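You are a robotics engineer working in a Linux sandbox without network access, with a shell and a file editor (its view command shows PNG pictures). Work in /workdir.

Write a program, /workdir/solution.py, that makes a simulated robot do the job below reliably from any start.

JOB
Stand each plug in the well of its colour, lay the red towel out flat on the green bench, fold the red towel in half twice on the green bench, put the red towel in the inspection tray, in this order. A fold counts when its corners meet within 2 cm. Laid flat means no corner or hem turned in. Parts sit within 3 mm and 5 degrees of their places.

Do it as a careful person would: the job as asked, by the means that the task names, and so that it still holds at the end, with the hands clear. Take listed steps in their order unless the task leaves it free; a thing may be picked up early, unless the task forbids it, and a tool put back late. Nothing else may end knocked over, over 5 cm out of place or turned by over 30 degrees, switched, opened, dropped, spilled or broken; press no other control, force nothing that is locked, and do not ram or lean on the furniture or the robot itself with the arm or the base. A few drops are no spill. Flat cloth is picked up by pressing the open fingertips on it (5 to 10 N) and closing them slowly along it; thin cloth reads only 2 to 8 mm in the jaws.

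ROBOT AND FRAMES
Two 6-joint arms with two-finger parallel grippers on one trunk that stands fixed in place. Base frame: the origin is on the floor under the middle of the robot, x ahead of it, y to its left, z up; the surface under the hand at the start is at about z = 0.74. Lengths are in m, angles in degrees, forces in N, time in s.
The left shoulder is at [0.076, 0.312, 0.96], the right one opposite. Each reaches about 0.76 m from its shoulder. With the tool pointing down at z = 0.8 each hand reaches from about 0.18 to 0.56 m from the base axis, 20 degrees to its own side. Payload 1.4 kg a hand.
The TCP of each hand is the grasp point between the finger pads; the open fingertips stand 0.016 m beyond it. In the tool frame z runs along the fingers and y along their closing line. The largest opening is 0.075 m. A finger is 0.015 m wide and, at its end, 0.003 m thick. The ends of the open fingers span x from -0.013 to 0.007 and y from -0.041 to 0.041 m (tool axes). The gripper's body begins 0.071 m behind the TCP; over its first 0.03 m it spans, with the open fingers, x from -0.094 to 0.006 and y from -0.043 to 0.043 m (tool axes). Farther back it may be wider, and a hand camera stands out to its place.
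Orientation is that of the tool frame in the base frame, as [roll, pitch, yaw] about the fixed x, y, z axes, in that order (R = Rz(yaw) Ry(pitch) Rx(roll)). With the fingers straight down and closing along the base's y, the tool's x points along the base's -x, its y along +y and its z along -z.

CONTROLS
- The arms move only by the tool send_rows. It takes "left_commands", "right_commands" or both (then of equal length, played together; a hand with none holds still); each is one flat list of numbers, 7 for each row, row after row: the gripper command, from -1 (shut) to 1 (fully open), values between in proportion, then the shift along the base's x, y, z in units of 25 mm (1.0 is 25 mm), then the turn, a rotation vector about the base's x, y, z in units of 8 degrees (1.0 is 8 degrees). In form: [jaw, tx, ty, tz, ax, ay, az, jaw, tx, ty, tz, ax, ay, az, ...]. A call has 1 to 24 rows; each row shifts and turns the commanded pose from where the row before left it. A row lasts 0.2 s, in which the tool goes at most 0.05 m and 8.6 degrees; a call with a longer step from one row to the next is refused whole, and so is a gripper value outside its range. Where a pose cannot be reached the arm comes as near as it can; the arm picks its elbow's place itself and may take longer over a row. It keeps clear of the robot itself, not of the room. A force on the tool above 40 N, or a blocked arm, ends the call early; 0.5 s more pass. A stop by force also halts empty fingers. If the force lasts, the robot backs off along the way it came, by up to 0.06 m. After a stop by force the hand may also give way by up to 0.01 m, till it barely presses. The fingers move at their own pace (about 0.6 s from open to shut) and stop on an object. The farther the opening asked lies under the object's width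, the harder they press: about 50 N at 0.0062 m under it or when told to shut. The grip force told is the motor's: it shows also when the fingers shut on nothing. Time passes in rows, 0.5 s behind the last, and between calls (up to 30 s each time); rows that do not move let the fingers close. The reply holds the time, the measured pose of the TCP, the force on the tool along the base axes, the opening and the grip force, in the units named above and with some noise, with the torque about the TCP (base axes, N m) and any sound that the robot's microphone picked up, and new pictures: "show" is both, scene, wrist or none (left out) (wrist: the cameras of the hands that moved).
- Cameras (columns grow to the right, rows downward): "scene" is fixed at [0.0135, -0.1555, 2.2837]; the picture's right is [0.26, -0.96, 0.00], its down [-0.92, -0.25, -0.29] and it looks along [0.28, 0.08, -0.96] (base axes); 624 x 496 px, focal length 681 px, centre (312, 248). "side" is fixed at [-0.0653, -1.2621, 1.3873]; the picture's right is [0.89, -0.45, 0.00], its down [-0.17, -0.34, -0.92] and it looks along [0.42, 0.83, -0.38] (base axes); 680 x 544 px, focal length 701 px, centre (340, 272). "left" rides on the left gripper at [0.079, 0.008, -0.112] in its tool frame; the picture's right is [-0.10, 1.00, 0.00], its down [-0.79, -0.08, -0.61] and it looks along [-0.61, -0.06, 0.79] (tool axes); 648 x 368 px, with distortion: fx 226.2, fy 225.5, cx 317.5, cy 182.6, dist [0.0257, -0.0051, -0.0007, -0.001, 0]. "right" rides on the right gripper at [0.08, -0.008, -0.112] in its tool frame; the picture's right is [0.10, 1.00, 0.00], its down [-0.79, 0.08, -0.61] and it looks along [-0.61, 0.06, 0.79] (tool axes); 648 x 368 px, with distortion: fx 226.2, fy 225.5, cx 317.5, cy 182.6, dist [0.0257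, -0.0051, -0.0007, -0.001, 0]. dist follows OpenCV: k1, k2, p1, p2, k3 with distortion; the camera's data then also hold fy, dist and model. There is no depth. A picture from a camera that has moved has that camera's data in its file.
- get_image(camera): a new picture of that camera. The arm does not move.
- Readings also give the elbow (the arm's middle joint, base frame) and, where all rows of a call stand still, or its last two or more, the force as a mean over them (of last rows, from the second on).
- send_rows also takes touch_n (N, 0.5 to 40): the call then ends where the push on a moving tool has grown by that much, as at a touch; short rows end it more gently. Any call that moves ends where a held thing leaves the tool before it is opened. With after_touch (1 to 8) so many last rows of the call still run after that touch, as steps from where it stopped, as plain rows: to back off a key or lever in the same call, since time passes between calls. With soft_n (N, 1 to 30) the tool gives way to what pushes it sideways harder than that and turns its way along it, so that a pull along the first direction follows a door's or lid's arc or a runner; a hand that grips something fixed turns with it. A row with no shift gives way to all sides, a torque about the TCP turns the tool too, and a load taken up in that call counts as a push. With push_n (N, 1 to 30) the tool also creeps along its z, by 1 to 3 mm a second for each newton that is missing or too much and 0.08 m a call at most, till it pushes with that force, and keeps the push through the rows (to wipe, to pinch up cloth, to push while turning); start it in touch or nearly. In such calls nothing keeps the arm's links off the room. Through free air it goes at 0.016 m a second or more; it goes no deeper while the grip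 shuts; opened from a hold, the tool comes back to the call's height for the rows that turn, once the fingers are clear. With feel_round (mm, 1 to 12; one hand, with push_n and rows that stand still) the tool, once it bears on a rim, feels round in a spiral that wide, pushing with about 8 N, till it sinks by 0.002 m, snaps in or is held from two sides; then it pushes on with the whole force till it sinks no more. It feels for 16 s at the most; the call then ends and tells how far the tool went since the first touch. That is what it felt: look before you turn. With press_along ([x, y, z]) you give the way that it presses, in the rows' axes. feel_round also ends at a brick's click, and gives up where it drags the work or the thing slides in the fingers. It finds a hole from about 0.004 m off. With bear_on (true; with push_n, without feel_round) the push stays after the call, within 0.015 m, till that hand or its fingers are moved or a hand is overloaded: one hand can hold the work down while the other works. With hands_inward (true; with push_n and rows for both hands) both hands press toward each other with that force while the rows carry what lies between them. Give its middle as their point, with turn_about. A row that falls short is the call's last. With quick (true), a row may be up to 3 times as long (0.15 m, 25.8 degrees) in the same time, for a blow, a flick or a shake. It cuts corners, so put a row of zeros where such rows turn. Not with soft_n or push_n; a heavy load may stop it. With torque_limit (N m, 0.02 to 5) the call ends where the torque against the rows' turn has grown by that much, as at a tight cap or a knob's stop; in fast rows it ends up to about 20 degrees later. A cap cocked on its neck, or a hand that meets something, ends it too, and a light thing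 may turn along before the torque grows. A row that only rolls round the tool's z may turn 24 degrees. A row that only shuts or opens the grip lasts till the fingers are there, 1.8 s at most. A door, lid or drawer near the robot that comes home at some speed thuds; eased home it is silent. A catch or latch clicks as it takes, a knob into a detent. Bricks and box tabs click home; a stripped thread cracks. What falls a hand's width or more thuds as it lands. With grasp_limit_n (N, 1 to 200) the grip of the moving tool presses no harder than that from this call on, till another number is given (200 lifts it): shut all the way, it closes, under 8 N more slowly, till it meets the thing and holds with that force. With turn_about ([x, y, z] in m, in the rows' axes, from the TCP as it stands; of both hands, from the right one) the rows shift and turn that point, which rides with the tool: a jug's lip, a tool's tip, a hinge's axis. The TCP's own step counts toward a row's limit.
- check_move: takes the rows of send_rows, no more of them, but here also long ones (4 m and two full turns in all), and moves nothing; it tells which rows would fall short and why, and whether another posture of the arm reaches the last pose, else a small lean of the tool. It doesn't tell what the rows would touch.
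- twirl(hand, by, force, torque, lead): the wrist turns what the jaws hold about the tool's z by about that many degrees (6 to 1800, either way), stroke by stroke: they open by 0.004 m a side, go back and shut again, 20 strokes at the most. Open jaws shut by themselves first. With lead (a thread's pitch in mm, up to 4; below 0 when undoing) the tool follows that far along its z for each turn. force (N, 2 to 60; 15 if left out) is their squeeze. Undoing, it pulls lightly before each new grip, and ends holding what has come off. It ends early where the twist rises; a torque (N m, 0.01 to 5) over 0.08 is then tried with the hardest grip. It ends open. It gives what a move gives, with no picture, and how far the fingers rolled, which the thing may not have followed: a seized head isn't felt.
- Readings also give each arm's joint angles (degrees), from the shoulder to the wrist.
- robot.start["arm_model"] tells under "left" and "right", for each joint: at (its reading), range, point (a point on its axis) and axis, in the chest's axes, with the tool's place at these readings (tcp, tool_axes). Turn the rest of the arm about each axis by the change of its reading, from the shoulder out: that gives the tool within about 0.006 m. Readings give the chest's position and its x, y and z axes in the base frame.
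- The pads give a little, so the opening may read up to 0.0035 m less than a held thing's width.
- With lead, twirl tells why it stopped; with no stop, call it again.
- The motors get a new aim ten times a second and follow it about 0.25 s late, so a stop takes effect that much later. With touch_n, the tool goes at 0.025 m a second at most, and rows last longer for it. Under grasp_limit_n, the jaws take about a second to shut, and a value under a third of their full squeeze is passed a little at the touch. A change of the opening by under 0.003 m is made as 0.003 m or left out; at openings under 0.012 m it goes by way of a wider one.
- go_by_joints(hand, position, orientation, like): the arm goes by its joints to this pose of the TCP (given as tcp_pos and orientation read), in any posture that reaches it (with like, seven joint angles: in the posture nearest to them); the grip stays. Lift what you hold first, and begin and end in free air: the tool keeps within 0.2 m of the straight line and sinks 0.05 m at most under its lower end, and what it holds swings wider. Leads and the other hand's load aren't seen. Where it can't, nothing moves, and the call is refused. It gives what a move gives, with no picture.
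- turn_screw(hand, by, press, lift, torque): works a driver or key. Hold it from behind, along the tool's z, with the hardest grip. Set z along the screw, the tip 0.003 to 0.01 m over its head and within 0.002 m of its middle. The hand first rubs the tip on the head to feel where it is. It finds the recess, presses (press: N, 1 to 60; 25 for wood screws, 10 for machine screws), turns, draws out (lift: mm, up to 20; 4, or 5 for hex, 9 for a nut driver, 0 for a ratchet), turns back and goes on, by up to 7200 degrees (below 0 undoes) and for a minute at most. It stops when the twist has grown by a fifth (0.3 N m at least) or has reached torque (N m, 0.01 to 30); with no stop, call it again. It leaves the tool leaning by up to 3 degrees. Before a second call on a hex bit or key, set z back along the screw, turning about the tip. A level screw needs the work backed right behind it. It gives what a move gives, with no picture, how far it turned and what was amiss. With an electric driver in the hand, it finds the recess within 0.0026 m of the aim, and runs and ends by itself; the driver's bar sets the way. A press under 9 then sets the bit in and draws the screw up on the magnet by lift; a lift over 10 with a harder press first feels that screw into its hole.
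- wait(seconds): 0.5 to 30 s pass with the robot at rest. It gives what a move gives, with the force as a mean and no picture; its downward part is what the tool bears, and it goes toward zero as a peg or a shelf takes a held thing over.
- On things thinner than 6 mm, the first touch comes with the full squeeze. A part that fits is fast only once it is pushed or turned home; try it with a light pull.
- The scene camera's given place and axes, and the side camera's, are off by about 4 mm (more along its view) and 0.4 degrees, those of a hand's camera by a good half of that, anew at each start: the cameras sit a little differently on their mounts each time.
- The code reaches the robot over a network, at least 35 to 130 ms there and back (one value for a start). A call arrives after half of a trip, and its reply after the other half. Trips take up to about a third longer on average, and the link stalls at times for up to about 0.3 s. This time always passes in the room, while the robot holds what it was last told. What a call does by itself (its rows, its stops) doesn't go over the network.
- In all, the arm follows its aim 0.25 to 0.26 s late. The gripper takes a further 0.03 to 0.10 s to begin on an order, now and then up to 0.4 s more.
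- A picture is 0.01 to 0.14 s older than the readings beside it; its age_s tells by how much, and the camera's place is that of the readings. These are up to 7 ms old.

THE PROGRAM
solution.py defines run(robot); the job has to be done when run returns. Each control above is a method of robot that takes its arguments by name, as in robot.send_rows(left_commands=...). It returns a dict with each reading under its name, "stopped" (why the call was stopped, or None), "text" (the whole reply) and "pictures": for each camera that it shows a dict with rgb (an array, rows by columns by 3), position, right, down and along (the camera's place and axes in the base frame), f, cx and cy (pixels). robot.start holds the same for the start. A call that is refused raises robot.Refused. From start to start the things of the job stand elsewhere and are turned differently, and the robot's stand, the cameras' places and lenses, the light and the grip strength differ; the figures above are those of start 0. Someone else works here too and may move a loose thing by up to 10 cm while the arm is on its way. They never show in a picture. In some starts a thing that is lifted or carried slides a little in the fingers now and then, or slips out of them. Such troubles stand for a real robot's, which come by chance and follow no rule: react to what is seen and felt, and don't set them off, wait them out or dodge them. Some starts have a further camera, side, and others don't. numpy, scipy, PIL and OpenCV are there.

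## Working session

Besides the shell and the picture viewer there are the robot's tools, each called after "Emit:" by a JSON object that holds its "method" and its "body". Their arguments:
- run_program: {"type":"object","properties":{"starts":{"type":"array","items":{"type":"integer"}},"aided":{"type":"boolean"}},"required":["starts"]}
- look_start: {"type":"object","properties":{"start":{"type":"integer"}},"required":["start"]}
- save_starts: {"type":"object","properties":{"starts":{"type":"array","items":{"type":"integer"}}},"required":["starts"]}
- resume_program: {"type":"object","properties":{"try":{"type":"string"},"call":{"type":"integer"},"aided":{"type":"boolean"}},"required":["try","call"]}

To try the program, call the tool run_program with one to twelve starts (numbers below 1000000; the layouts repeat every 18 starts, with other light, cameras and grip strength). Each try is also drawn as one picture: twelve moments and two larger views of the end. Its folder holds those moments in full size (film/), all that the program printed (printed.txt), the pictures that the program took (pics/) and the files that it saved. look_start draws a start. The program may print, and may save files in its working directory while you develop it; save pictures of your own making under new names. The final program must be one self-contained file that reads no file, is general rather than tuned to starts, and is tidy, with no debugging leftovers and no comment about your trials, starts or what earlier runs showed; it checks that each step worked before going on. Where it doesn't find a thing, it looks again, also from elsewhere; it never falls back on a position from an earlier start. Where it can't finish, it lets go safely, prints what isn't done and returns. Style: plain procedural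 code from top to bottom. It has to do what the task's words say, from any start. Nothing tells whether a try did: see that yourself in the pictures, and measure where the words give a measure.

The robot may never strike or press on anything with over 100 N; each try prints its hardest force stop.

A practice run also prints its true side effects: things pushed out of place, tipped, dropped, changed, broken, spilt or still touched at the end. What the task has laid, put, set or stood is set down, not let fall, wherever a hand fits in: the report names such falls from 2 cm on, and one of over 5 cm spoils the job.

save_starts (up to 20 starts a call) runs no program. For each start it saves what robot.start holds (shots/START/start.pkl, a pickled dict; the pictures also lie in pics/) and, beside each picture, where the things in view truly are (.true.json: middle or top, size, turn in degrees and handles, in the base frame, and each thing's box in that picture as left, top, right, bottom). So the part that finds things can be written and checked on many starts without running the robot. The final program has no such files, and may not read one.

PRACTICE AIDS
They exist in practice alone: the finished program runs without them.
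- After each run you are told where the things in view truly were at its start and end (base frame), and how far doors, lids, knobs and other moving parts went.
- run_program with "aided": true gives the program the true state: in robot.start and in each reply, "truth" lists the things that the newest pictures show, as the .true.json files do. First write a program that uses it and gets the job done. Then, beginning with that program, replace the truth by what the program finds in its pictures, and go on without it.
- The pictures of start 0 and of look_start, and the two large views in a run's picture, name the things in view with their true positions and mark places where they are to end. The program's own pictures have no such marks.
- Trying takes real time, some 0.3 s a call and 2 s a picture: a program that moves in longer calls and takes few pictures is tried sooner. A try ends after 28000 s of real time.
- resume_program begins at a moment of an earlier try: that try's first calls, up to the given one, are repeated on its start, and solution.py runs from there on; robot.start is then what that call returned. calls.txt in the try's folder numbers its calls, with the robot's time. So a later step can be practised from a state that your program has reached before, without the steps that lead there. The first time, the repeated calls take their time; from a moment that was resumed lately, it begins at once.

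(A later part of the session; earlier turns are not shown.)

```bash
cd /workdir; cat src/76_fold.py; cat dev/variants.py; cat dev/bb.sh dev/go.sh dev/build.sh
```

```text
# ---------------------------------------------------------------- folding the towel and putting it away

# For each fold and for the way into the tray: how wide the jaws begin, how far inside the edge the inner finger stands,
# how the hand dips, the squeeze, and the least and the most that the jaws read with all layers in them.
GRIPS = (Record(opening=0.032, depths=(0.023, 0.023), dip=0.04, squeeze=200, least=0.0009, most=0.02, shift=0.004, slack=0.002, tilt=24, smooth=False, low=0.012),
         Record(opening=0.036, depths=(0.018, 0.027), dip=0.07, squeeze=200, least=0.002, most=0.02, shift=0.004, slack=0.002, tilt=24, smooth=False, low=0.012),
         Record(opening=0.040, depths=(0.028, 0.028), dip=0.10, squeeze=200, least=0.003, most=0.02, shift=0.0, slack=0.0, tilt=0, smooth=True, short=0.030, high=0.07, low=0.012))


def edge_holds(job, around, hand, side, grip, ahead):
    """Ways to pinch the middle of a side, with all leans that will do: one finger pins it, the other sweeps its edge up."""
    point = side.tip + (grip.depths[HANDS.index(hand)] - grip.opening / 2) * side.inward + grip.shift * ahead
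    spot = Record(point=point, closing=heading(side.inward), facing=heading(ahead), opening=grip.opening, cost=0.0)
    holds = [hold for lean in (0, 12, 22, 30, 38, 46, 54) for hold in pinch_holds(job, around, hand, [spot], [lean])]
    return [Record(**{**vars(hold), "axes": dipped(hold.axes, side.inward, grip.dip)}) for hold in holds]


def hold_pose(hold):
    return ground_place(hold.point, hold.axes), hold.axes


def carry_keys(holds, way, stops, grip):
    """Keys that lift an edge to the first stop's height, turn it square to a way, and lead it through the stops.
    The fingers tilt to point back along the way. Two hands lean away from each other and leave some slack between them."""
    turned = rotation(EZ * wrapped(2 * (heading(way) - holds[0].facing)) / 2)
    tips = [hold_pose(hold)[0] + TIP * hold.axes[:, 2] + grip.opening / 2 * direction(hold.closing) for hold in holds]
    middle, keys = np.mean(tips, 0), {}
    for hold, point in zip(holds, tips):
        aside = at_height(point - middle - grip.slack / 2 * unit(point - middle), 0.0)
        axes = dipped(hold.axes, -unit(aside), 0.06)
        keys[hold.hand] = [(at_height(middle + aside, 0.04), hold.axes), (at_height(middle + aside, stops[0][2]), axes)]
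        keys[hold.hand] += [(stop + turned @ aside, rotation(np.cross(EZ, way) * np.radians(grip.tilt)) @ turned @ axes) for stop in stops]
    return keys


def best_carry(job, choices, way, stops, grip):
    """The best plan to lead the towel through stops, from choices of holds for one hand or for both; or None."""
    plans = []
    for holds in choices:
        keys = carry_keys(holds, way, stops, grip)
        strain = sum(ramp(reach(job, hand, point - TIP * axes[:, 2], axes), 6, -30) for hand in keys for point, axes in keys[hand][1::2])
        balls = [arm_balls(job, hold.hand, motor_joints(job, hold.hand, *hold_pose(hold)), hold.opening) for hold in holds]
        gap = arm_gap(*balls) if len(balls) == 2 else 1.0
        if gap > 0.004:
            plans.append(Record(cost=sum(hold.cost for hold in holds) + 6 * strain + 4 * ramp(gap, 0.02, 0.004),
                                holds=holds, way=way, keys=keys, starts={hold.hand: hold_pose(hold) for hold in holds}))
    for plan in sorted(plans, key=lambda plan: plan.cost)[:40]:
        plan.paths = tip_paths(job, plan.keys, {hand: eased(job, hand, at_height(keys[0][0], 0.005), keys[0][1]) for hand, keys in plan.keys.items()})
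        if plan.paths:
            return plan
    return None


def take_edges(job, towel, plan, grip):
    """Pinch the edges of a plan. If a hand lacks a layer, they are smoothed out again. True if they are held."""
    poses = approach(job, towel, plan.starts, grip.opening)
    if not poses:
        return False
    creeps = {hold.hand: 0.5 * direction(hold.closing) for hold in plan.holds}
    press(job, poses, FIRM_PUSH)
    rub(job, creeps, 0.0, grip.squeeze)
    side_shot(job, True); towel_truth(job, "pleat"); [job.robot.get_image(camera=hand) for hand in poses if DEV.wrist]  #DEV
    if all(grip.least < job.reply[hand + "_grip_width"] < grip.most for hand in poses):
        return True
    rub(job, creeps, grip.opening + 0.01)
    return False


def carry(job, plan, grip):
    """Lift the edges that the hands hold, lead them along a plan's paths and let go."""
    hands, across = list(plan.paths), direction(plan.holds[0].closing)
    offsets = {hand: (tip(job, hand) - plan.keys[hand][0][0]) @ across * across for hand in hands}
    heights = np.array([place[2] + TIP * axes[2, 2] for place, axes in plan.paths[hands[0]]])
    top = np.flatnonzero(heights > heights.max() - 0.002)[-1] + 1
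    for part, rest in ((slice(top), 5), (slice(top, None), 1)):
        pursue(job, {hand: [(place + offsets[hand], axes) for place, axes in plan.paths[hand][part]] for hand in hands}, speed=0.08, rest=rest)
        [state(job, hand, "  carried", tip(job, hand), np.degrees(np.arcsin(pose(job, hand)[1][:, 2] @ plan.way))) for hand in hands]  #DEV
        side_shot(job, True); towel_truth(job, "carried")  #DEV
    if grip.smooth:
        send(job, {hand: [[jaw(job, hand), 0, 0, 0, 0, 0, 0]] * 5 for hand in hands}, push_n=FIRM_PUSH, press_along=[0, 0, -1])
        inward = {hand: unit(at_height(pose(job, hand)[1] @ plan.starts[hand][1].T @ direction(hold.closing), 0.0)) for hand, hold in zip(hands, plan.holds)}
        rub(job, {hand: 0.5 * inward[hand] for hand in hands}, grip.opening + 0.01)
        return rise(job, hands, 0.07)
    set_jaws(job, hands, 0.02, rows=2)
    ends = {hand: pose(job, hand) for hand in hands}
    move(job, {hand: [(place + 0.02 * plan.way + up * EZ, axes) for up in (0.012, 0.07)] for hand, (place, axes) in ends.items()}, speed=0.06)


def fold_sides(towel, folds):
    """The two sides whose middles the next fold joins, the left one first."""
    sides = sides_of(towel)
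    first = 1 if folds == 0 or sides[1].span + sides[3].span > sides[0].span + sides[2].span else 0
    return sorted(sides[first::2], key=lambda side: side.inward[1])


def plan_fold(job, towel, folds):
    """Both hands lift the towel by the line of the fold, so that it hangs in half, and lay it down toward the robot."""
    around, grip, sides = surroundings(job), GRIPS[folds], fold_sides(towel, folds)
    ahead = unit(np.cross(sides[0].tip - sides[1].tip, EZ))
    choices = itertools.product(*(edge_holds(job, around, hand, side, grip, ahead) for hand, side in zip(HANDS, sides)))
    end = np.array([max(between_arms(job)[0] + 0.255, -0.29), towel_home(job)[1], 0.0])
    depth = TOWEL_SIDE / 2
    stops = ((0.24, depth + 0.03), (0.235, depth + 0.008), (0.17, depth - 0.022), (0.07, 0.05), (0.035, grip.low + 0.004), (0.0, grip.low))
    return best_carry(job, choices, -EX, [at_height(end + to_go * EX, height) for to_go, height in stops], grip)


def plan_turn(job, towel):
    """Plan to turn the half towel so that its long sides lie to the left and the right, with the hems at the right."""
    ends = fold_sides(towel, 0)
    points = {hand: end.tip + 0.06 * end.inward for hand, end in zip(HANDS, ends)}
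    square, middle = wrapped(np.pi / 2 - heading(ends[0].tip - ends[1].tip)), (ends[0].tip + ends[1].tip) / 2
    plans = (plan_slide(job, points, middle, [(towel_home(job) - 0.01 * EX, square - turn)]) for turn in np.radians([90, 75, 60]))
    return next(filter(None, plans), None)


def plan_entry(job, towel):
    """Plan to bring the folded towel beside the tray, with its last fold, the near side, toward that."""
    near, _, far, _ = sides_of(towel)
    way = rotation(EZ * job.rack[2]) @ -EY
    entry = in_rack(job.rack, [TRAY_AHEAD, TRAY_HALF + 0.07, 0.0]) - TOWEL_SIDE / 4 * way
    middle, turn = (near.tip + far.tip) / 2, wrapped(heading(-way) - heading(near.inward))
    plans = [plan_slide(job, {hand: middle}, middle, [(entry - 0.03 * way, turn), (entry, turn)]) for hand in HANDS]
    return min(filter(None, plans), key=lambda plan: plan.cost, default=None)


def plan_tray(job, towel):
    """One hand takes the folded edge that faces the tray, and draws the towel in over the rim."""
    around, grip, side = surroundings(job), GRIPS[2], sides_of(towel)[1]
    way, depth = rotation(EZ * job.rack[2]) @ -EY, 2 * (towel.middle - side.tip) @ side.inward
    end = in_rack(job.rack, [TRAY_AHEAD, 0.0, 0.0]) + (depth / 2 - grip.short) * way
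    stops = [at_height(end - back * way, z) for back, z in ((0.22, grip.high), (0.10, grip.high), (0.03, 0.045), (0.0, 0.028), (0.0, grip.low))]
    choices = [[hold] for hand in HANDS for hold in edge_holds(job, around, hand, side, grip, side.inward)]
    return best_carry(job, choices, way, stops, grip)


def is_in_tray(job, towel):
    local = (towel.outline - in_rack(job.rack, [TRAY_AHEAD, 0.0, 0.0])) @ rotation(EZ * job.rack[2])
    return np.abs(local).max() < TRAY_HALF + 0.004


def fold(job, towel, folds):
    plan = plan_fold(job, towel, folds)
    note("FOLD", folds, plan and (plan.cost, [(h.point, round(np.degrees(wrapped(h.yaw))), round(np.degrees(np.arccos(min(1, -h.axes[2, 2]))))) for h in plan.holds]))  #DEV
    if plan is None:
        raise Trouble("the towel cannot be folded where it lies")
    if not take_edges(job, towel, plan, GRIPS[folds]):
        return False
    carry(job, plan, GRIPS[folds])
    return True


def draw_into_tray(job, towel):
    plan = plan_tray(job, towel)
    if plan is None:
        raise Trouble("the towel cannot be drawn into the tray from where it lies")
    if not take_edges(job, towel, plan, GRIPS[2]):
        return False
    carry(job, plan, GRIPS[2])
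    return True


def fold_and_put_away(job, first=0):
    """From flat, go through the steps for as long as the towel keeps the shape that it should have. True if it ends in the tray."""
    steps = [(0, lambda towel: fold(job, towel, 0)),
             (1, lambda towel: slide(job, towel, plan_turn(job, towel))),
             (1, lambda towel: fold(job, towel, 1)),
             (2, lambda towel: slide(job, towel, plan_entry(job, towel))),
             (2, lambda towel: draw_into_tray(job, towel))]
    for index, (folds, step) in list(enumerate(steps))[first:DEV.last]:
        for _ in range(3):
            towel = find_towel(job)
            checkpoint(job, "f%d" % index)  #DEV
            if not has_shape(towel, folds) and not (DEV.force and about_right(towel, folds)):
                return False
            done = step(towel)
            let_go(job)
            if done:
                break
        else:
            return False
    towel = find_towel(job)
    checkpoint(job, "end")  #DEV
    note("IN TRAY", is_in_tray(job, towel), (towel.middle - in_rack(job.rack, [TRAY_AHEAD, 0.0, 0.0])) * 1000)  #DEV
    return (has_shape(towel, 2) and is_in_tray(job, towel)) or DEV.force
def variants(n):
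    DEV.cap, DEV.toss = 410, True
    if n % 2: vars(GRIPS[2]).update(opening=0.054, inset=0.016, along=True, short=0.018, high=0.09)
#!/bin/bash
cd /workdir; cat src/*.py dev/devtools.py dev/batch_tail.py dev/variants.py > solution.py; python3 -m py_compile solution.py && wc -l solution.py; python3 -m pyflakes solution.py 2>&1 | head
#!/bin/bash
# go.sh body.py RUN STATE [CALL] [args]: build an experiment that resumes from that state
cd /workdir; body=$1; run=$2; st=$3; call=$4; shift 4
[ "$call" == "-" ] && call=$(python3 -c "
import re;print([l.split('call')[1].split()[0] for l in open('runs/$run/notes.txt') if 'CHECKPOINT $st ' in l][-1])")
echo "$run $st $@" >> dev/resume.txt; echo $((call+1)) > dev/call${run##*start}.txt
cat dev/towel_exp.py dev/$body > dev/exp_now.py; dev/build.sh exp_now.py; echo resume $run call $call
#!/bin/bash
# usage: build.sh [experiment.py]   (dev build)   |   build.sh final
cd /workdir
if [ "$1" == "final" ]; then
  cat src/*.py | grep -v '#DEV$' > solution.py
elif [ -n "$1" ]; then
  cat $(ls src/*.py | grep -v 90_) dev/devtools.py dev/$1 > solution.py
else
  cat src/*.py dev/devtools.py > solution.py
fi
python3 -m py_compile solution.py && wc -l solution.py
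```

```bash
cd /workdir; cat dev/76_pleat_version.py; cat src/75_slide.py
```

```text
# ---------------------------------------------------------------- folding the towel and putting it away

# For each fold and for the way into the tray: how wide the jaws begin, where they stop, their squeeze,
# the least width of a pleat that holds all layers, and how far inside the edge it is taken.
PLEATS = (Record(opening=0.030, shut=0.0, squeeze=25, least=0.0012, inset=0.014, shift=0.002, slack=0.002),
          Record(opening=0.054, shut=0.002, squeeze=15, least=0.003, inset=0.015, shift=0.001, slack=0.004),
          Record(opening=0.056, shut=0.0, squeeze=18, least=0.006, inset=0.036, along=False, short=0.036, high=0.07, low=0.012, creep=0.0, smooth=True, slack=0.0))
LAY_TILT = np.radians(46)


def pleat_holds(job, around, hand, point, closing, opening, facing=None):
    """Ways to pinch up a pleat across a line through a point, with all leans that will do."""
    spot = Record(point=point, closing=heading(closing), facing=heading(closing if facing is None else facing), opening=opening, cost=0.0)
    return [hold for lean in (0, 12, 22, 30, 38, 46, 54) for hold in pinch_holds(job, around, hand, [spot], [lean])]


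def hold_pose(hold):
    return ground_place(hold.point, hold.axes), hold.axes


def carry_keys(holds, way, stops, tilt, slack):
    """Keys that lift a pleat to the first stop's height, turn it square to a way, and lead its middle through the stops.
    The fingers tilt to point back along the way. Two hands leave some slack between them."""
    turned = rotation(EZ * wrapped(2 * (heading(way) - holds[0].facing)) / 2)
    tips = [hold_pose(hold)[0] + TIP * hold.axes[:, 2] for hold in holds]
    middle, keys = np.mean(tips, 0), {}
    for hold, point in zip(holds, tips):
        aside = at_height(point - middle - slack / 2 * unit(point - middle), 0.0)
        keys[hold.hand] = [(at_height(middle + aside, height), hold.axes) for height in (0.04, stops[0][2])]
        keys[hold.hand] += [(stop + turned @ aside, rotation(np.cross(EZ, way) * tilt) @ turned @ hold.axes) for stop in stops]
    return keys


def best_carry(job, choices, way, stops, tilt=0.0, slack=0.0):
    """The best plan to lead a pleat through stops, from choices of holds for one hand or for both; or None."""
    plans = []
    for holds in choices:
        keys = carry_keys(holds, way, stops, tilt, slack)
        strain = sum(ramp(reach(job, hand, point - TIP * axes[:, 2], axes), 6, -30) for hand in keys for point, axes in keys[hand][1::2])
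        balls = [arm_balls(job, hold.hand, motor_joints(job, hold.hand, *hold_pose(hold)), hold.opening) for hold in holds]
        gap = arm_gap(*balls) if len(balls) == 2 else 1.0
        if gap > 0.008:
            plans.append(Record(cost=sum(hold.cost for hold in holds) + 6 * strain + 4 * ramp(gap, 0.025, 0.008),
                                holds=holds, way=way, keys=keys, starts={hold.hand: hold_pose(hold) for hold in holds}))
    for plan in sorted(plans, key=lambda plan: plan.cost)[:40]:
        plan.paths = tip_paths(job, plan.keys, plan.starts)
        if plan.paths:
            return plan
    return None


def take_pleats(job, towel, plan, pleat, creep=np.zeros(3)):
    """Pinch up the pleats of a plan gently, which keeps their layers in place. If a pleat lacks a layer, they are
    smoothed out again. True if the pleats are held."""
    poses = approach(job, towel, plan.starts, pleat.opening)
    if not poses:
        return False
    press(job, poses, FIRM_PUSH)
    rub(job, dict.fromkeys(poses, creep), pleat.shut, pleat.squeeze)
    side_shot(job, True); towel_truth(job, "pleat")  #DEV
    if all(job.reply[hand + "_grip_width"] > pleat.least for hand in poses):
        return True
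    rub(job, dict.fromkeys(poses, creep), pleat.opening)
    return False


def carry(job, plan, smooth=False):
    """Lift the pleats that the hands hold, lead them along a plan's paths and let go."""
    hands, across = list(plan.paths), np.cross(EZ, direction(plan.holds[0].closing))
    offsets = {hand: (pose(job, hand)[0] - plan.starts[hand][0]) @ across * across for hand in hands}
    heights = np.array([place[2] + TIP * axes[2, 2] for place, axes in plan.paths[hands[0]]])
    top = np.flatnonzero(heights > heights.max() - 0.002)[-1] + 1
    for part, rest in ((slice(top), 5), (slice(top, None), 1)):
        pursue(job, {hand: [(place + offsets[hand], axes) for place, axes in plan.paths[hand][part]] for hand in hands}, speed=0.08, rest=rest)
        [state(job, hand, "  carried", tip(job, hand), np.degrees(np.arcsin(pose(job, hand)[1][:, 2] @ plan.way))) for hand in hands]  #DEV
        side_shot(job, True); towel_truth(job, "carried")  #DEV
    if smooth:
        send(job, {hand: [[jaw(job, hand), 0, 0, 0, 0, 0, 0]] * 5 for hand in hands}, push_n=FIRM_PUSH, press_along=[0, 0, -1])
        rub(job, dict.fromkeys(hands, np.zeros(3)), plan.holds[0].opening)
        return go_vertically(job, hands[0], 0.07)
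    set_jaws(job, hands, 0.016, rows=2)
    ends = {hand: pose(job, hand) for hand in hands}
    move(job, {hand: [(place + 0.02 * plan.way + up * EZ, axes) for up in (0.012, 0.07)] for hand, (place, axes) in ends.items()}, speed=0.06)


def fold_sides(towel, folds):
    """The two sides whose middles the next fold joins, the left one first."""
    sides = sides_of(towel)
    first = 1 if folds == 0 or sides[1].span + sides[3].span > sides[0].span + sides[2].span else 0
    return sorted(sides[first::2], key=lambda side: side.inward[1])


def plan_fold(job, towel, folds):
    """Both hands lift the towel by the line of the fold, so that it hangs in half, and lay it down toward the robot."""
    around, pleat, sides = surroundings(job), PLEATS[folds], fold_sides(towel, folds)
    ahead = unit(np.cross(sides[0].tip - sides[1].tip, EZ))
    choices = itertools.product(*(pleat_holds(job, around, hand, side.tip + pleat.inset * side.inward + pleat.shift * ahead, ahead, pleat.opening)
                                  for hand, side in zip(HANDS, sides)))
    end = np.array([max(between_arms(job)[0] + 0.255, -0.29), towel_home(job)[1], 0.0])
    depth = (TOWEL_SIDE - pleat.opening) / 2 + 0.012
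    stops = ((0.24, depth + 0.03), (0.235, depth + 0.008), (0.17, depth - 0.022), (0.07, 0.05), (0.035, 0.016), (0.0, 0.012))
    return best_carry(job, choices, -EX, [at_height(end + to_go * EX, height) for to_go, height in stops], LAY_TILT, pleat.slack)


def plan_turn(job, towel):
    """Plan to turn the half towel so that its long sides lie to the left and the right, with the hems at the right."""
    ends = fold_sides(towel, 0)
    points = {hand: end.tip + 0.06 * end.inward for hand, end in zip(HANDS, ends)}
    square, middle = wrapped(np.pi / 2 - heading(ends[0].tip - ends[1].tip)), (ends[0].tip + ends[1].tip) / 2
    plans = (plan_slide(job, points, middle, [(towel_home(job) - 0.01 * EX, square - turn)]) for turn in np.radians([90, 75, 60]))
    return next(filter(None, plans), None)


def plan_entry(job, towel):
    """Plan to bring the folded towel beside the tray, with its last fold, the near side, toward that."""
    near, _, far, _ = sides_of(towel)
    way = rotation(EZ * job.rack[2]) @ -EY
    entry = in_rack(job.rack, [TRAY_AHEAD, TRAY_HALF + 0.07, 0.0]) - TOWEL_SIDE / 4 * way
    middle, turn = (near.tip + far.tip) / 2, wrapped(heading(-way) - heading(near.inward))
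    plans = [plan_slide(job, {hand: middle}, middle, [(entry - 0.03 * way, turn), (entry, turn)]) for hand in HANDS]
    return min(filter(None, plans), key=lambda plan: plan.cost, default=None)


def plan_tray(job, towel):
    """One hand takes the folded edge that faces the tray, and draws the towel in over the rim."""
    around, pleat, side = surroundings(job), PLEATS[2], sides_of(towel)[1]
    way, depth = rotation(EZ * job.rack[2]) @ -EY, 2 * (towel.middle - side.tip) @ side.inward
    end = in_rack(job.rack, [TRAY_AHEAD, 0.0, 0.0]) + (depth / 2 - pleat.short) * way
    stops = [at_height(end - back * way, z) for back, z in ((0.22, pleat.high), (0.10, pleat.high), (0.03, 0.045), (0.0, 0.028), (0.0, pleat.low))]
    closing = np.cross(EZ, side.inward) if pleat.along else side.inward
    choices = [[hold] for hand in HANDS for hold in pleat_holds(job, around, hand, side.tip + pleat.inset * side.inward, closing, pleat.opening, side.inward)]
    return best_carry(job, choices, way, stops)


def is_in_tray(job, towel):
    local = (towel.outline - in_rack(job.rack, [TRAY_AHEAD, 0.0, 0.0])) @ rotation(EZ * job.rack[2])
    return np.abs(local).max() < TRAY_HALF + 0.004


def fold(job, towel, folds):
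    plan = plan_fold(job, towel, folds)
    note("FOLD", folds, plan and (plan.cost, [(h.point, round(np.degrees(wrapped(h.yaw))), round(np.degrees(np.arccos(min(1, -h.axes[2, 2]))))) for h in plan.holds]))  #DEV
    if plan is None:
        raise Trouble("the towel cannot be folded where it lies")
    if not take_pleats(job, towel, plan, PLEATS[folds]):
        return False
    carry(job, plan)
    return True


def draw_into_tray(job, towel):
    plan = plan_tray(job, towel)
    if plan is None:
        raise Trouble("the towel cannot be drawn into the tray from where it lies")
    if not take_pleats(job, towel, plan, PLEATS[2], PLEATS[2].creep * sides_of(towel)[1].inward):
        return False
    carry(job, plan, PLEATS[2].smooth)
    return True


def fold_and_put_away(job, first=0):
    """From flat, go through the steps for as long as the towel keeps the shape that it should have. True if it ends in the tray."""
    steps = [(0, lambda towel: fold(job, towel, 0)),
             (1, lambda towel: slide(job, towel, plan_turn(job, towel))),
             (1, lambda towel: fold(job, towel, 1)),
             (2, lambda towel: slide(job, towel, plan_entry(job, towel))),
             (2, lambda towel: draw_into_tray(job, towel))]
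    for index, (folds, step) in list(enumerate(steps))[first:DEV.last]:
        for _ in range(3):
            towel = find_towel(job)
            checkpoint(job, "f%d" % index)  #DEV
            if not has_shape(towel, folds) and not (DEV.force and about_right(towel, folds)):
                return False
            done = step(towel)
            let_go(job)
            if done:
                break
        else:
            return False
    towel = find_towel(job)
    checkpoint(job, "end")  #DEV
    note("IN TRAY", is_in_tray(job, towel), (towel.middle - in_rack(job.rack, [TRAY_AHEAD, 0.0, 0.0])) * 1000)  #DEV
    return (has_shape(towel, 2) and is_in_tray(job, towel)) or DEV.force


# ---------------------------------------------------------------- sliding the towel along the bench

def approach(job, towel, poses, opening):
    """Bring hands above these poses and look. Returns the poses less the arms' drift; None if the towel has moved."""
    middle, found = np.mean([place for place, _ in poses.values()], 0), {}
    for hand, (place, axes) in poses.items():
        job.arms[hand].opening = opening
        apart = unit(place - middle) * max(0.11 - length(place - middle), 0)
        travel(job, hand, place + apart + 0.06 * EZ, axes, beside=bool(found), rest=1)
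        view = hand_view(job, hand)
        if not shows_towel(view, towel):
            return None
        found[hand] = place - at_height(drift(job, hand, view), 0.0), axes
    return found


def on_floor(place, axes, floor=0.0):
    """This pose, raised or lowered until the lowest part of the sliding fingertips is at the floor's height."""
    lowest = min(axes[2] @ [x, side * SLIDE_OPENING / 2, TIP] for x in (-0.010, 0.006) for side in (-1, 1))
    return at_height(place, floor - lowest), axes


def plan_slide(job, points, anchor, stops, stretch=0.0):
    """Plan for hands to press on points of the towel and slide it, so that an anchor on it goes through stops;
    each is a place and the turn since the start. The hands may also draw apart. None if that cannot be done."""
    stops = np.array([np.r_[place[:2], turn] for place, turn in [(anchor, 0.0)] + stops])
    steps = np.vstack([stops[:1]] + [np.linspace(a, b, 2 + int(abs(b[2] - a[2]) / 0.25))[1:] for a, b in zip(stops, stops[1:])])
    choices = {hand: [] for hand in points}
    for hand, yaw in itertools.product(points, np.radians([0, 30, -30, 60, -60, 90, -90])):
        offset = at_height(points[hand] - anchor, 0.0)
        keys = [(at_height(step, 0.004) + rotation(EZ * step[2]) @ (offset + apart * unit(offset)), tool_axes(yaw + step[2]))
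                for step, apart in zip(steps, np.linspace(0, stretch / 2, len(steps)))]
        poses = list(itertools.takewhile(bool, (eased(job, hand, *key) for key in keys)))
        leans = np.arccos(np.minimum([-axes[2, 2] for _, axes in poses], 1))
        if len(poses) == len(keys) and leans.max() < 0.9:
            choices[hand].append(Record(cost=abs(yaw) + 3 * leans.mean() + 3 * np.ptp(leans), keys=keys, start=poses[0]))
    for ways in sorted(itertools.product(*choices.values()), key=lambda ways: sum(way.cost for way in ways))[:8]:
        starts = {hand: way.start for hand, way in zip(points, ways)}
        paths = tip_paths(job, {hand: way.keys for hand, way in zip(points, ways)}, starts)
        if paths:
            return Record(cost=sum(way.cost for way in ways), starts=starts, paths=paths)
    return None


def glide(job, plan, poses):
    """Lead hands that were pressed down at these poses along the paths of a plan."""
    floors = {hand: pose(job, hand)[0][2] - poses[hand][0][2] for hand in poses}
    note("slide", plan.cost, floors)  #DEV
    done = move(job, {hand: [on_floor(*step, floors[hand]) for step in plan.paths[hand]] for hand in poses},
                speed=0.06, push_n=LIGHT_PUSH, press_along=[0, 0, -1])
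    [state(job, hand, "slid") for hand in poses]  #DEV
    return done


def slide(job, towel, plan):
    """Carry out a plan to slide the towel; the hands stay on it. True if that was done."""
    poses = plan and approach(job, towel, {hand: on_floor(*start) for hand, start in plan.starts.items()}, SLIDE_OPENING)
    if not poses:
        return False
    press(job, poses, LIGHT_PUSH)
    return glide(job, plan, poses)


def towel_home(job):
    """Where the middle of the towel lies best while it is flat."""
    return lay_lane(job, TOWEL_SIDE)[1] + 0.16 * EX


def plan_comb(job, towel):
    """Plans to draw the towel's near side over the edge of the bench, and to pull it home by its far side."""
    near, _, far, _ = sides_of(towel)
    over = np.clip(TOWEL_SIDE + 0.015 - length(far.tip - near.tip), 0.05, 0.075)
    lane, square = lay_lane(job, TOWEL_SIDE)[1], -heading(near.inward)
    middle = near.tip + (lane[0] + BENCH_HALF[0] + over) * near.inward
    aside = np.cross(EZ, near.inward) * (near.span / 2 - 0.06)
    end = np.array([lane[0], np.clip(near.tip[1], lane[1] - 0.04, lane[1] + 0.04), 0.0])
    out = plan_slide(job, {"left": middle + aside, "right": middle - aside}, middle, [(end + 0.06 * EX, square), (end, square)])
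    middle = end + rotation(EZ * square) @ (far.tip + 0.045 * far.inward - middle)
    aside = rotation(EZ * square) @ np.cross(far.inward, EZ) * (far.span / 2 - 0.06)
    home = towel_home(job) + (TOWEL_SIDE / 2 - 0.045) * EX, np.pi / 2 - heading(aside)
    return out, out and plan_slide(job, {"left": middle + aside, "right": middle - aside}, middle, [home], 0.008)


def comb(job, towel):
    """Let the near side hang over the edge of the bench, where whatever is turned in falls open, and pull it back.
    One hand always presses on the towel, so that it cannot slide off."""
    out, back = plan_comb(job, towel)
    if not back:
        return False
    note("COMB")  #DEV
    if slide(job, towel, out):
        poses = {hand: on_floor(*start) for hand, start in back.starts.items()}
        for hand, (place, axes) in poses.items():
            go_vertically(job, hand, 0.05)
            move(job, {hand: [(place + 0.05 * EZ, axes)]})
            press(job, {hand: (place, axes)}, LIGHT_PUSH)
        glide(job, back, poses)
    return True


def iron(job, towel):
    """Open each corner that is turned in: one finger pins the towel while the other strokes outward over it."""
    holds, around = [], surroundings(job)
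    for corner in four_corners(towel):
        point = corner.meeting + np.clip(2 * corner.missing + 0.015, 0.05, 0.13) * corner.inward
        spots = [Record(point=point, closing=heading(corner.inward) + turn, opening=0.014, cost=(turn / 0.3) ** 2) for turn in (0, -0.4, 0.4)]
        if corner.missing > CORNER_MISSING:
            holds += sorted((hold for hand in HANDS for hold in pinch_holds(job, around, hand, spots)), key=lambda hold: hold.cost)[:1]
    for hold in holds:
        note("IRON", hold.hand, hold.point, hold.cost)  #DEV
        inward = direction(hold.closing)
        axes = dipped(hold.axes, inward, -0.03)
        poses = approach(job, towel, {hold.hand: (ground_place(hold.point, axes), axes)}, hold.opening)
        if not poses:
            break
        press(job, poses, FIRM_PUSH)
        rub(job, {hold.hand: 0.5 * inward}, FULL_OPEN - 0.001)
    return bool(holds)


def stretch(job, towel):
    """Pull out the ridges between the two corners that they bring nearest together."""
    for pair in corner_pairs(towel):
        ends = sorted((corner.meeting + 0.06 * corner.inward for corner in pair.corners), key=lambda end: -end[1])
        middle = np.mean(ends, 0)
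        plan = pair.short > SPAN_SHORT and plan_slide(job, dict(zip(HANDS, ends)), middle, [(middle, 0.0)], 0.02 + 0.5 * pair.short)
        if plan:
            note("STRETCH", pair.short, ends)  #DEV
            slide(job, towel, plan)
            return True
    return False


def smooth(job, towel, done):
    """Do the next step that a towel needs which lies open but for a strip, corners or ridges, and add it to those done.
    False if none is left to try."""
    if towel.area < 0.7 * TOWEL_SIDE ** 2 or not fills_rectangle(towel):
        return False
    near, right, far, left = (TOWEL_SIDE - side.span for side in sides_of(towel))
    steps = [] if max(near, far) > 0.07 else [comb] if max(left, right) > 0.022 else [iron, stretch, comb]
    for step in steps + [stretch] * (comb in done and max(left, right) < 0.04):
        if done.count(step) < 2 + (step is stretch) and step(job, towel):
            done.append(step)
            return True
    return False


def plan_hem_lay(job, towel):
    plans = [(hem, plan_hem(job, towel, hem)) for hem in hems(towel)[:4] if hem.cost < 6]
    return min(((2 * hem.cost + 0.3 * plan.cost, plan) for hem, plan in plans if plan), key=lambda pair: pair[0], default=(0, None))[1]


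def flatten(job):
    """Lay the towel out and smooth it, until it is seen to lie flat where it can be folded."""
    done, hem_lays = [], 0
    for _ in range(50):
        towel = find_towel(job)
        checkpoint(job, "s%d" % DEV.calls)  #DEV
        if is_flat(towel, 1 + 0.1 * len(done)) and plan_fold(job, towel, 0):
            return
        try:
            if not smooth(job, towel, done):
                plan = plan_hem_lay(job, towel) if hem_lays < 3 and towel.area > 0.55 * TOWEL_SIDE ** 2 else None
                done, hem_lays = [], hem_lays + 1 if plan else 0
                note("BY HEM" if plan else "DRAG")  #DEV
                if plan:
                    take_and_lay(job, plan)
                else:
                    lay_by_ends(job, towel)
            let_go(job)
        except (Slipped, Trouble) as trouble:
            print("Starting again with the towel:", trouble)
            note("SLIPPED", repr(trouble))  #DEV
            set_down(job)
    raise Trouble("the towel would not lie flat")
```

```bash
cd /workdir; cat src/72_outline.py src/74_spread.py src/90_run.py
```

```text
# ---------------------------------------------------------------- the towel's outline

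def towel_in(view, z=0.004):
    """What a view shows of the towel: the places that it covers, its outline (anticlockwise), middle and area; or None."""
    red = (top_view(view, view.red, z) > 0.5) & (top_view(view, view.hidden, z) < 0.5)
    parts = blobs(grown(shrunk(grown(red, 1), 2), 1))
    if not parts or parts[0].sum() * CELL ** 2 < 0.002:
        return None
    covered = ndimage.binary_fill_holes(parts[0])
    points = at_height(map_place(np.argwhere(covered)), 0.0)
    border = cv2.findContours(covered.astype(np.uint8), cv2.RETR_EXTERNAL, cv2.CHAIN_APPROX_NONE)[0][0][:, 0, ::-1]
    return Record(covered=covered, points=points, outline=at_height(map_place(border), 0.0),
                  middle=points.mean(0), area=len(points) * CELL ** 2)


def corner_near(towel, end):
    """A tip of the outline, the way inward from it, and the angle that the towel fills round it."""
    near = towel.points[length(towel.points - end) < 0.045]
    return Record(tip=end, inward=unit(near.mean(0) - end), angle=2 * len(near) * CELL ** 2 / 0.045 ** 2)


def outermost(towel, outward):
    out = towel.outline @ outward
    end = towel.outline[np.argmax(out)]
    return corner_near(towel, towel.outline[(out > out.max() - 0.002) & (length(towel.outline - end) < 0.01)].mean(0))


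def corner_shift(view, corner):
    """How far from its known place a close view shows a corner; None if it doesn't show it."""
    steps = np.arange(-0.05, 0.05, 0.001)
    points = corner.tip + at_height(np.stack(np.meshgrid(steps, steps), -1), 0.003)
    pixels = project(view, points)
    red = shrunk((sample(view.red, pixels) > 0.35) & (sample(view.hidden, pixels) < 0.5) & in_picture(view, pixels), 1)
    offsets = at_height(points[red] - corner.tip, 0.0)
    if len(offsets) < 100:
        return None
    out = -offsets @ corner.inward - 0.25 * np.abs(offsets @ np.cross(EZ, corner.inward))
    moved = offsets[out > out.max() - 0.002].mean(0)
    return moved - 0.001 * corner.inward if length(moved) < 0.04 else None


def outline_corners(towel):
    """The tips of the outline, anticlockwise."""
    corners = []
    for corner in sorted((outermost(towel, direction(angle)) for angle in np.radians(np.arange(0, 360, 15))), key=lambda corner: corner.angle):
        if all(length(corner.tip - other.tip) > 0.035 for other in corners):
            corners.append(corner)
    return sorted(corners, key=lambda corner: heading(corner.tip - towel.middle))


def hems(towel):
    """Pairs of tips that may be the two ends of one side of the towel, with the towel on the left of the way from
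    the first to the second; the likeliest first. The far one is best: it trailed when the towel was laid out."""
    found = []
    for first, second in itertools.permutations(outline_corners(towel), 2):
        span, along = length(second.tip - first.tip), unit(second.tip - first.tip)
        beyond = np.max((towel.outline - first.tip) @ np.cross(along, EZ))
        chord = np.linspace(first.tip, second.tip, 12)
        wavy = length(chord[:, None] - towel.outline).min(1).max()
        if 0.24 < span < 0.38 and beyond < 0.035 and wavy < 0.045:
            blunt = sum((max(np.degrees(corner.angle) - 105, 0) / 15) ** 2 + (max(75 - np.degrees(corner.angle), 0) / 30) ** 2
                        for corner in (first, second))
            short = (max(TOWEL_SIDE - 0.015 - span, 0) / 0.03) ** 2
            found.append(Record(cost=blunt + short + (max(beyond, wavy) / 0.025) ** 2 + 1.5 * (1 - along[1]), ends=(first, second)))
    return sorted(found, key=lambda hem: hem.cost)


def four_corners(towel):
    """The corners (anticlockwise) of a towel that lies about as a rectangle. Beside its tip, each has the place where
    the lines of its two sides meet."""
    middle, short, long, yaw = bounding_rectangle(towel.outline)
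    offsets, lines = towel.outline - at_height(middle, 0.0), []
    for side in range(4):
        out, along = direction(yaw + side * np.pi / 2), direction(yaw + (side + 1) * np.pi / 2)
        near = (np.abs(offsets @ along) < 0.38 * (long, short)[side % 2]) & (offsets @ out > 0)
        slope, reach = np.polyfit(offsets[near] @ along, offsets[near] @ out + CELL / 2, 1) if near.sum() > 4 else (0.0, 0.0)
        lines.append(np.r_[(out - slope * along)[:2], reach])
    corners = []
    for side in range(4):
        pair, outward = np.array([lines[side - 1], lines[side]]), direction(yaw + (side - 0.5) * np.pi / 2)
        meeting = at_height(middle + np.linalg.lstsq(pair[:, :2], pair[:, 2], rcond=None)[0], 0.0)
        end = outermost(towel, outward).tip
        corners.append(Record(tip=end, inward=-outward, meeting=meeting, missing=(meeting - end) @ outward))
    return corners


def corner_pairs(towel):
    """Each two corners, with the share that their distance is short of the flat towel's; the shortest first."""
    corners = four_corners(towel)
    pairs = [Record(corners=(corners[a], corners[b]),
                    short=1 - length(corners[a].meeting - corners[b].meeting) / TOWEL_SIDE / np.sqrt(1 + (b - a == 2)))
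             for a, b in itertools.combinations(range(4), 2)]
    return sorted(pairs, key=lambda pair: -pair.short)


def sides_of(towel):
    """The near, right, far and left side of a towel that lies about as a rectangle: the middle, the way inward and the length."""
    corners = four_corners(towel)
    sides = [Record(tip=(a.meeting + b.meeting) / 2, inward=unit(np.cross(EZ, b.meeting - a.meeting)), span=length(b.meeting - a.meeting))
             for a, b in zip(corners, corners[1:] + corners[:1])]
    near = int(np.argmax([side.inward[0] for side in sides]))
    return sides[near:] + sides[:near]


def fills_rectangle(towel):
    _, short, long, _ = bounding_rectangle(towel.outline)
    return towel.area > 0.82 * short * long


def is_flat(towel, allowance=1.0):
    """Whether the outline is the whole square: no corner is missing, and no ridge draws two corners together."""
    note("FLAT", round(towel.area / TOWEL_SIDE ** 2, 3), fills_rectangle(towel) and (np.array([c.missing for c in four_corners(towel)]) * 1000, np.array([p.short for p in corner_pairs(towel)]) * 100))  #DEV
    return (fills_rectangle(towel) and towel.area > 0.955 * TOWEL_SIDE ** 2 and corner_pairs(towel)[0].short < SPAN_SHORT * allowance
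            and max(corner.missing for corner in four_corners(towel)) < CORNER_MISSING * allowance)


def has_shape(towel, folds, leeway=0.0):
    """Whether the outline is that of the towel laid flat and folded in half so many times."""
    if not fills_rectangle(towel):
        return False
    spans = np.sort([side.span for side in sides_of(towel)])
    missing = max(corner.missing for corner in four_corners(towel))
    note("SHAPE", folds, round(towel.area / TOWEL_SIDE ** 2, 3), spans * 1000, missing * 1000)  #DEV
    over = spans - TOWEL_SIDE * np.where(np.arange(4) < 2 * folds, 0.5, 1.0)
    return (over.min() > -0.015 and over.max() < 0.012 + 0.004 * folds and missing < 0.0125 + 0.004 * folds + leeway
            and towel.area > (0.955 - 0.04 * folds) * TOWEL_SIDE ** 2 / 2 ** folds)


def shows_towel(view, towel):
    """Whether a hand's view shows the towel where it was."""
    near = length(map_points()[..., :2] - view.tool[0][:2]) < 0.16
    seen = near & (top_view(view, 1 - view.hidden, 0.006) > 0.99)
    wrong = seen & ((top_view(view, view.red, 0.010) > 0.3) & ~grown(towel.covered, 8)
                    | (top_view(view, view.bench) > 0.5) & shrunk(towel.covered, 6))
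    note("  wrong", round(wrong.sum() * CELL ** 2 * 1e4, 1))  #DEV
    return wrong.sum() * CELL ** 2 < 0.0015


def find_towel(job):
    """The towel as the scene camera shows it, or else as a hand's camera does."""
    towel = towel_in(look_at_bench(job))
    towel_truth(job, "look"); side_shot(job)  #DEV
    for x, y in itertools.product((-0.25, 0.0), (0.0, 0.3, -0.3)):
        point = None if towel else next(viewpoints(job, np.array([x, y, 0.0])), None)
        if point:
            travel(job, point.hand, point.place, point.axes, rest=1)
            towel = towel_in(scene_view(job)) or towel_in(hand_view(job, point.hand))
    if towel is None:
        raise Trouble("the towel was not found")
    return towel


# ---------------------------------------------------------------- spreading the towel

def between_arms(job):
    return (arm_base(job, "left") + arm_base(job, "right")) / 2


def lay_lane(job, span):
    """The far and the near end of the free way along which a towel of this width is laid out."""
    y = np.clip(between_arms(job)[1], job.rack[1] + TRAY_HALF + 0.055 + span / 2, BENCH_HALF[1] - 0.04 - span / 2)
    xs = np.arange(-BENCH_HALF[0] + 0.035, 0.08, 0.005)
    lines = np.stack(np.meshgrid(xs, y + np.linspace(-0.5, 0.5, 5) * span, 0.07, indexing="ij"), -1).reshape(len(xs), -1, 3)
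    gaps = fixed_distance(job, lines).min(1)
    return np.array([xs[gaps > 0.03][-1], y, 0.0]), np.array([xs[gaps > 0.048][0], y, 0.0])


def lay_stops(job, span, margin):
    """The way of the middle between two hands that hang the towel up and lay it out toward the robot, up to a margin
    from the lane's end. Held by a hem it is as deep as it is wide; held across, the wider it is the less deep."""
    depth = min(TOWEL_SIDE - 0.008, 0.12 / span)
    far, near = lay_lane(job, span)
    near[0] += margin
    far[0] = min(far[0], near[0] + max(depth + 0.06, 0.32))
    down = max(near[0] + 0.03, far[0] - 0.06 - 1.2 * depth)
    return np.array([[x, near[1], z] for x, z in ((far[0], depth + 0.04), (far[0], depth + 0.008), (far[0] - 0.05, depth - 0.022),
                                                 (down, 0.045), (near[0], 0.022), (near[0], 0.006))])


def hang_keys(job, plan):
    """Keys that lift the towel from two holds and bring it to the start of its way, stretched all along."""
    left, right = (hold.point for hold in plan.holds)
    span, line = length((left - right)[:2]), heading(left - right)
    turn, start, end = wrapped(np.pi / 2 - line), (left + right) / 2, lay_stops(job, span, plan.margin)[0]
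    keys = {}
    for hold, side in zip(plan.holds, (0.5, -0.5)):
        keys[hold.hand] = [(at_height(hold.point, 0.04), hold.axes)]
        for share in np.linspace(0, 1, 2 + int(abs(turn) / 0.25)):
            middle = at_height(start + share * (end - start), np.interp(share, [0, 0.5], [0.12, end[2]]))
            keys[hold.hand].append(upright(job, hold.hand, middle + side * span * direction(line + share * turn),
                                           plan.yaws[hold.hand] - (1 - share) * turn))
    return keys


def lay_keys(job, plan, span):
    return {hand: [upright(job, hand, middle + side * span * EY, plan.yaws[hand]) for middle in lay_stops(job, span, plan.margin)[1:]]
            for hand, side in zip(HANDS, (0.5, -0.5))}


def draw_taut(job):
    """Move the hands apart until the cloth between them pulls. Returns the span at which it is just straight."""
    for step in range(24):
        line, span = unit(tip(job, "left") - tip(job, "right")), length(tip(job, "left") - tip(job, "right"))
        pulls = [-side * np.array(job.reply[hand + "_force"]) @ job.frame @ line for hand, side in zip(HANDS, (1, -1))]
        if step and min(pulls) > 4:
            note("  taut", step, span, np.array(pulls))  #DEV
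            return span - 0.004
        if span > 0.53 or not send(job, {hand: [[-1, *job.frame @ line * side * 0.1, 0, 0, 0]] * 2 + [[-1, 0, 0, 0, 0, 0, 0]] * 2
                                         for hand, side in zip(HANDS, (1, -1))}):
            break
    raise Trouble("the towel does not pull between the hands")


def lay_out(job, plan):
    """Lift the towel by the two holds of a plan and lay it out. The hands keep hold."""
    lead(job, hang_keys(job, plan), speed=0.12, rest=1)
    keys = lay_keys(job, plan, draw_taut(job))
    side_shot(job); towel_truth(job, "hanging")  #DEV
    lead(job, keys, speed=0.10, rest=1)
    side_shot(job); towel_truth(job, "laid"); note("  tips", tip(job, "left"), tip(job, "right"))  #DEV


def plan_lay(job, choices, inside=None):
    """The best pair of holds (from a list of left and right ones) to lay the towel out by, and the yaws that they
    then take; or None. The corners of a hem are turned to face the side on which a point inside the towel lies.
    Held otherwise, the towel may fall toward the robot, so it is kept away from the edge of the bench."""
    plans, middle = [], lay_lane(job, 0.3)[1] + 0.15 * EX
    for holds in choices:
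        line, span = heading(holds[0].point - holds[1].point), length(holds[0].point - holds[1].point)
        turn, yaws, cost = wrapped(np.pi / 2 - line), {}, 0.0
        for hold, side in zip(holds, (0.5, -0.5)):
            yaws[hold.hand] = hold.yaw + turn
            if inside is not None:
                across = line + np.pi / 2 * np.sign(wrapped(heading(inside - hold.point) - line))
                yaws[hold.hand] += 0.8 * wrapped(across - hold.closing)
            possible = tool_yaw(upright(job, hold.hand, middle + side * span * EY, yaws[hold.hand])[1])
            cost += hold.cost + 4 * abs(wrapped(possible - yaws[hold.hand]))
        plans.append(Record(cost=cost + turn ** 2, holds=holds, yaws=yaws, span=span, margin=0.085 * (inside is None)))
    for plan in sorted(plans, key=lambda plan: plan.cost)[:12]:
        starts = {hold.hand: (ground_place(hold.point, hold.axes), hold.axes) for hold in plan.holds}
        hang, lay = hang_keys(job, plan), lay_keys(job, plan, plan.span)
        if tip_paths(job, {hand: hang[hand] + lay[hand] for hand in HANDS}, starts):
            return plan
    return None


def plan_hem(job, towel, hem):
    around = surroundings(job)
    return plan_lay(job, [holds for ends in (hem.ends, hem.ends[::-1]) for holds in itertools.product(
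        *(corner_holds(job, around, hand, end)[:4] for hand, end in zip(HANDS, ends)))], towel.middle)


def take_and_lay(job, plan):
    if all(take_corner(job, hold) for hold in plan.holds):
        lay_out(job, plan)


def plan_beside(job, kept, corner, inside=None):
    """Plan to lay the towel out by a hold that one hand keeps and by a corner for the other hand."""
    axes = pose(job, kept.hand)[1]
    now = Record(hand=kept.hand, point=tip(job, kept.hand), axes=axes, yaw=tool_yaw(axes), cost=0.0,
                 closing=kept.closing + tool_yaw(axes) - kept.yaw)
    holds = corner_holds(job, surroundings(job), other_hand(kept.hand), corner)[:6]
    return plan_lay(job, [(now, hold) if kept.hand == "left" else (hold, now) for hold in holds], inside)


def drag_keys(job, hand, hanging):
    """Keys to hang the towel up from one hand and draw it out along the bench toward that hand's side."""
    start, way = (job.rack[1] + 0.21, 1) if hand == "left" else (min(arm_base(job, "left")[1], 0.38), -1)
    travel = min(hanging, start - job.rack[1] - 0.15) if hand == "right" else hanging
    stops = ((0.0, hanging + 0.05), (0.0, hanging), (travel - 0.07, hanging - travel + 0.08), (travel + 0.02, hanging - travel + 0.05))
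    return [upright(job, hand, np.array([-0.16, start + way * gone, height])) for gone, height in stops]


def plan_drag(job, towel):
    """The best hold to hang the towel up from one hand, or None."""
    around, holds = surroundings(job), []
    for hand in HANDS:
        keys = drag_keys(job, hand, LONGEST_HANG)
        if all(eased(job, hand, *key) for key in keys):
            effort = 5 * length(keys[0][0] - arm_base(job, hand)) + 20 * keys[-1][0][2]
            holds += [Record(**{**vars(hold), "cost": hold.cost + 1.5 * corner.angle + effort})
                      for corner in outline_corners(towel) for hold in corner_holds(job, around, hand, corner)[:1]]
    return min(holds, key=lambda hold: hold.cost, default=None)


def drag_out(job, hold):
    """Draw the towel out from one hand: its trailing end is then a corner. Returns a plan to take that too, or None."""
    hanging, plan = LONGEST_HANG, None
    for _ in range(2):
        keys, here = drag_keys(job, hold.hand, hanging), tip(job, hold.hand)
        lead(job, {hold.hand: [(here + 0.10 * EZ, pose(job, hold.hand)[1]), upright(job, hold.hand, at_height(here, hanging - 0.05)), keys[0]]}, rest=4)
        lead(job, {hold.hand: keys[1:]}, speed=0.12, rest=1)
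        towel = towel_in(scene_view(job))
        towel_truth(job, "dragged")  #DEV
        if towel is None:
            return None
        end = outermost(towel, unit(at_height(keys[0][0] - keys[-1][0], 0.0)))
        plan, hanging = plan_beside(job, hold, end), length(end.tip - tip(job, hold.hand))
        note("  end", end.tip, hanging, plan and plan.cost)  #DEV
        if hanging > LONGEST_HANG - 0.05 or (plan and plan.cost < 6):
            break
    return plan


def lay_by_ends(job, towel):
    """From any hold, find two corners next to each other and lay the towel out by them. The end that trails from
    one hand is a corner; what trails from that one and the first hold is a corner next to it."""
    hold = plan_drag(job, towel)
    if hold is None:
        raise Trouble("no edge of the towel can be reached")
    first, second = HANDS.index(hold.hand), HANDS.index(other_hand(hold.hand))
    park(job, HANDS[second], away=True)
    plan = take_corner(job, hold) and drag_out(job, hold)
    if not (plan and take_corner(job, plan.holds[second])):
        return
    lay_out(job, plan)
    let_go(job, [hold.hand])
    park(job, hold.hand, lay_lane(job, 0.4)[1] + np.array([[x, y, 0] for x in (0.18, 0.28, 0.38) for y in (-0.12, 0, 0.12)]))
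    towel = towel_in(scene_view(job))
    plan = towel and plan_beside(job, plan.holds[second], outermost(towel, EX), towel.middle)
    if plan and take_corner(job, plan.holds[first], top_first=True):
        lay_out(job, plan)


def move_towel_aside(job):
    """Lift the towel off whatever it may hide, and set it down elsewhere. Returns where it lay, or None."""
    towel = towel_in(look_at_bench(job))
    hold = towel and plan_drag(job, towel)
    if not hold:
        return None
    spots = [np.array([x, y, 0.0]) for x in (-0.22, -0.08) for y in np.arange(-0.02, 0.37, 0.04)]
    ways = [[upright(job, hold.hand, at_height(spot, height)) for height in (LONGEST_HANG, 0.25, 0.05)]
            for spot in sorted(spots, key=lambda spot: -min(length(spot - towel.middle), 0.3))]
    keys = next((way for way in ways if all(eased(job, hold.hand, *key) for key in way)), None)
    park(job, other_hand(hold.hand), away=True)
    try:
        if keys and take_corner(job, hold):
            lead(job, {hold.hand: [(at_height(hold.point, 0.12), hold.axes),
                                   upright(job, hold.hand, at_height(towel.middle, LONGEST_HANG))] + keys}, speed=0.12)
    except Slipped:
        pass
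    let_go(job)
    return towel.middle


# ---------------------------------------------------------------- the whole job

def unseen_plugs(job):
    """The colours of the plugs that no close look shows in their wells."""
    unseen = list(COLOURS)
    for point in itertools.islice(viewpoints(job, in_rack(job.rack, WELLS_MIDDLE)), 4):
        travel(job, point.hand, point.place, point.axes, rest=1)
        view = hand_view(job, point.hand)
        unseen = [colour for colour in unseen if not shows_seated(job, view, colour)]
        if not unseen:
            break
    return unseen


def do_towel(job):
    """Flatten the towel, fold it and put it away; begin again from flat whenever a step has spoilt it."""
    for _ in range(8):
        flatten(job)
        try:
            if fold_and_put_away(job):
                return
            print("The towel is not as it should be; starting again from flat.")
        except (Slipped, Trouble) as trouble:
            print("Starting again with the towel:", trouble)
            set_down(job)
        note("AGAIN")  #DEV
    raise Trouble("the towel is not folded and in the tray")


def run(robot):
    robot = Spy(robot)  #DEV
    job, undone = new_job(robot), ["plugs in their wells", "towel flattened, folded twice and in the tray"]
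    try:
        survey(job)
        for hand in HANDS:
            calibrate(job, hand)
        checkpoint(job, "cal")  #DEV
        seat_plugs(job)
        checkpoint(job, "plugs")  #DEV
        undone = undone[1:]
        do_towel(job)
        undone = ["%s plug in its well" % colour for colour in unseen_plugs(job)]
        look_at_bench(job)
    except (Trouble, Slipped, robot.Refused) as trouble:
        print("Stopped:", trouble)
        let_go(job)
    print("Not done: " + "; ".join(undone) if undone else "The job is done.")
```

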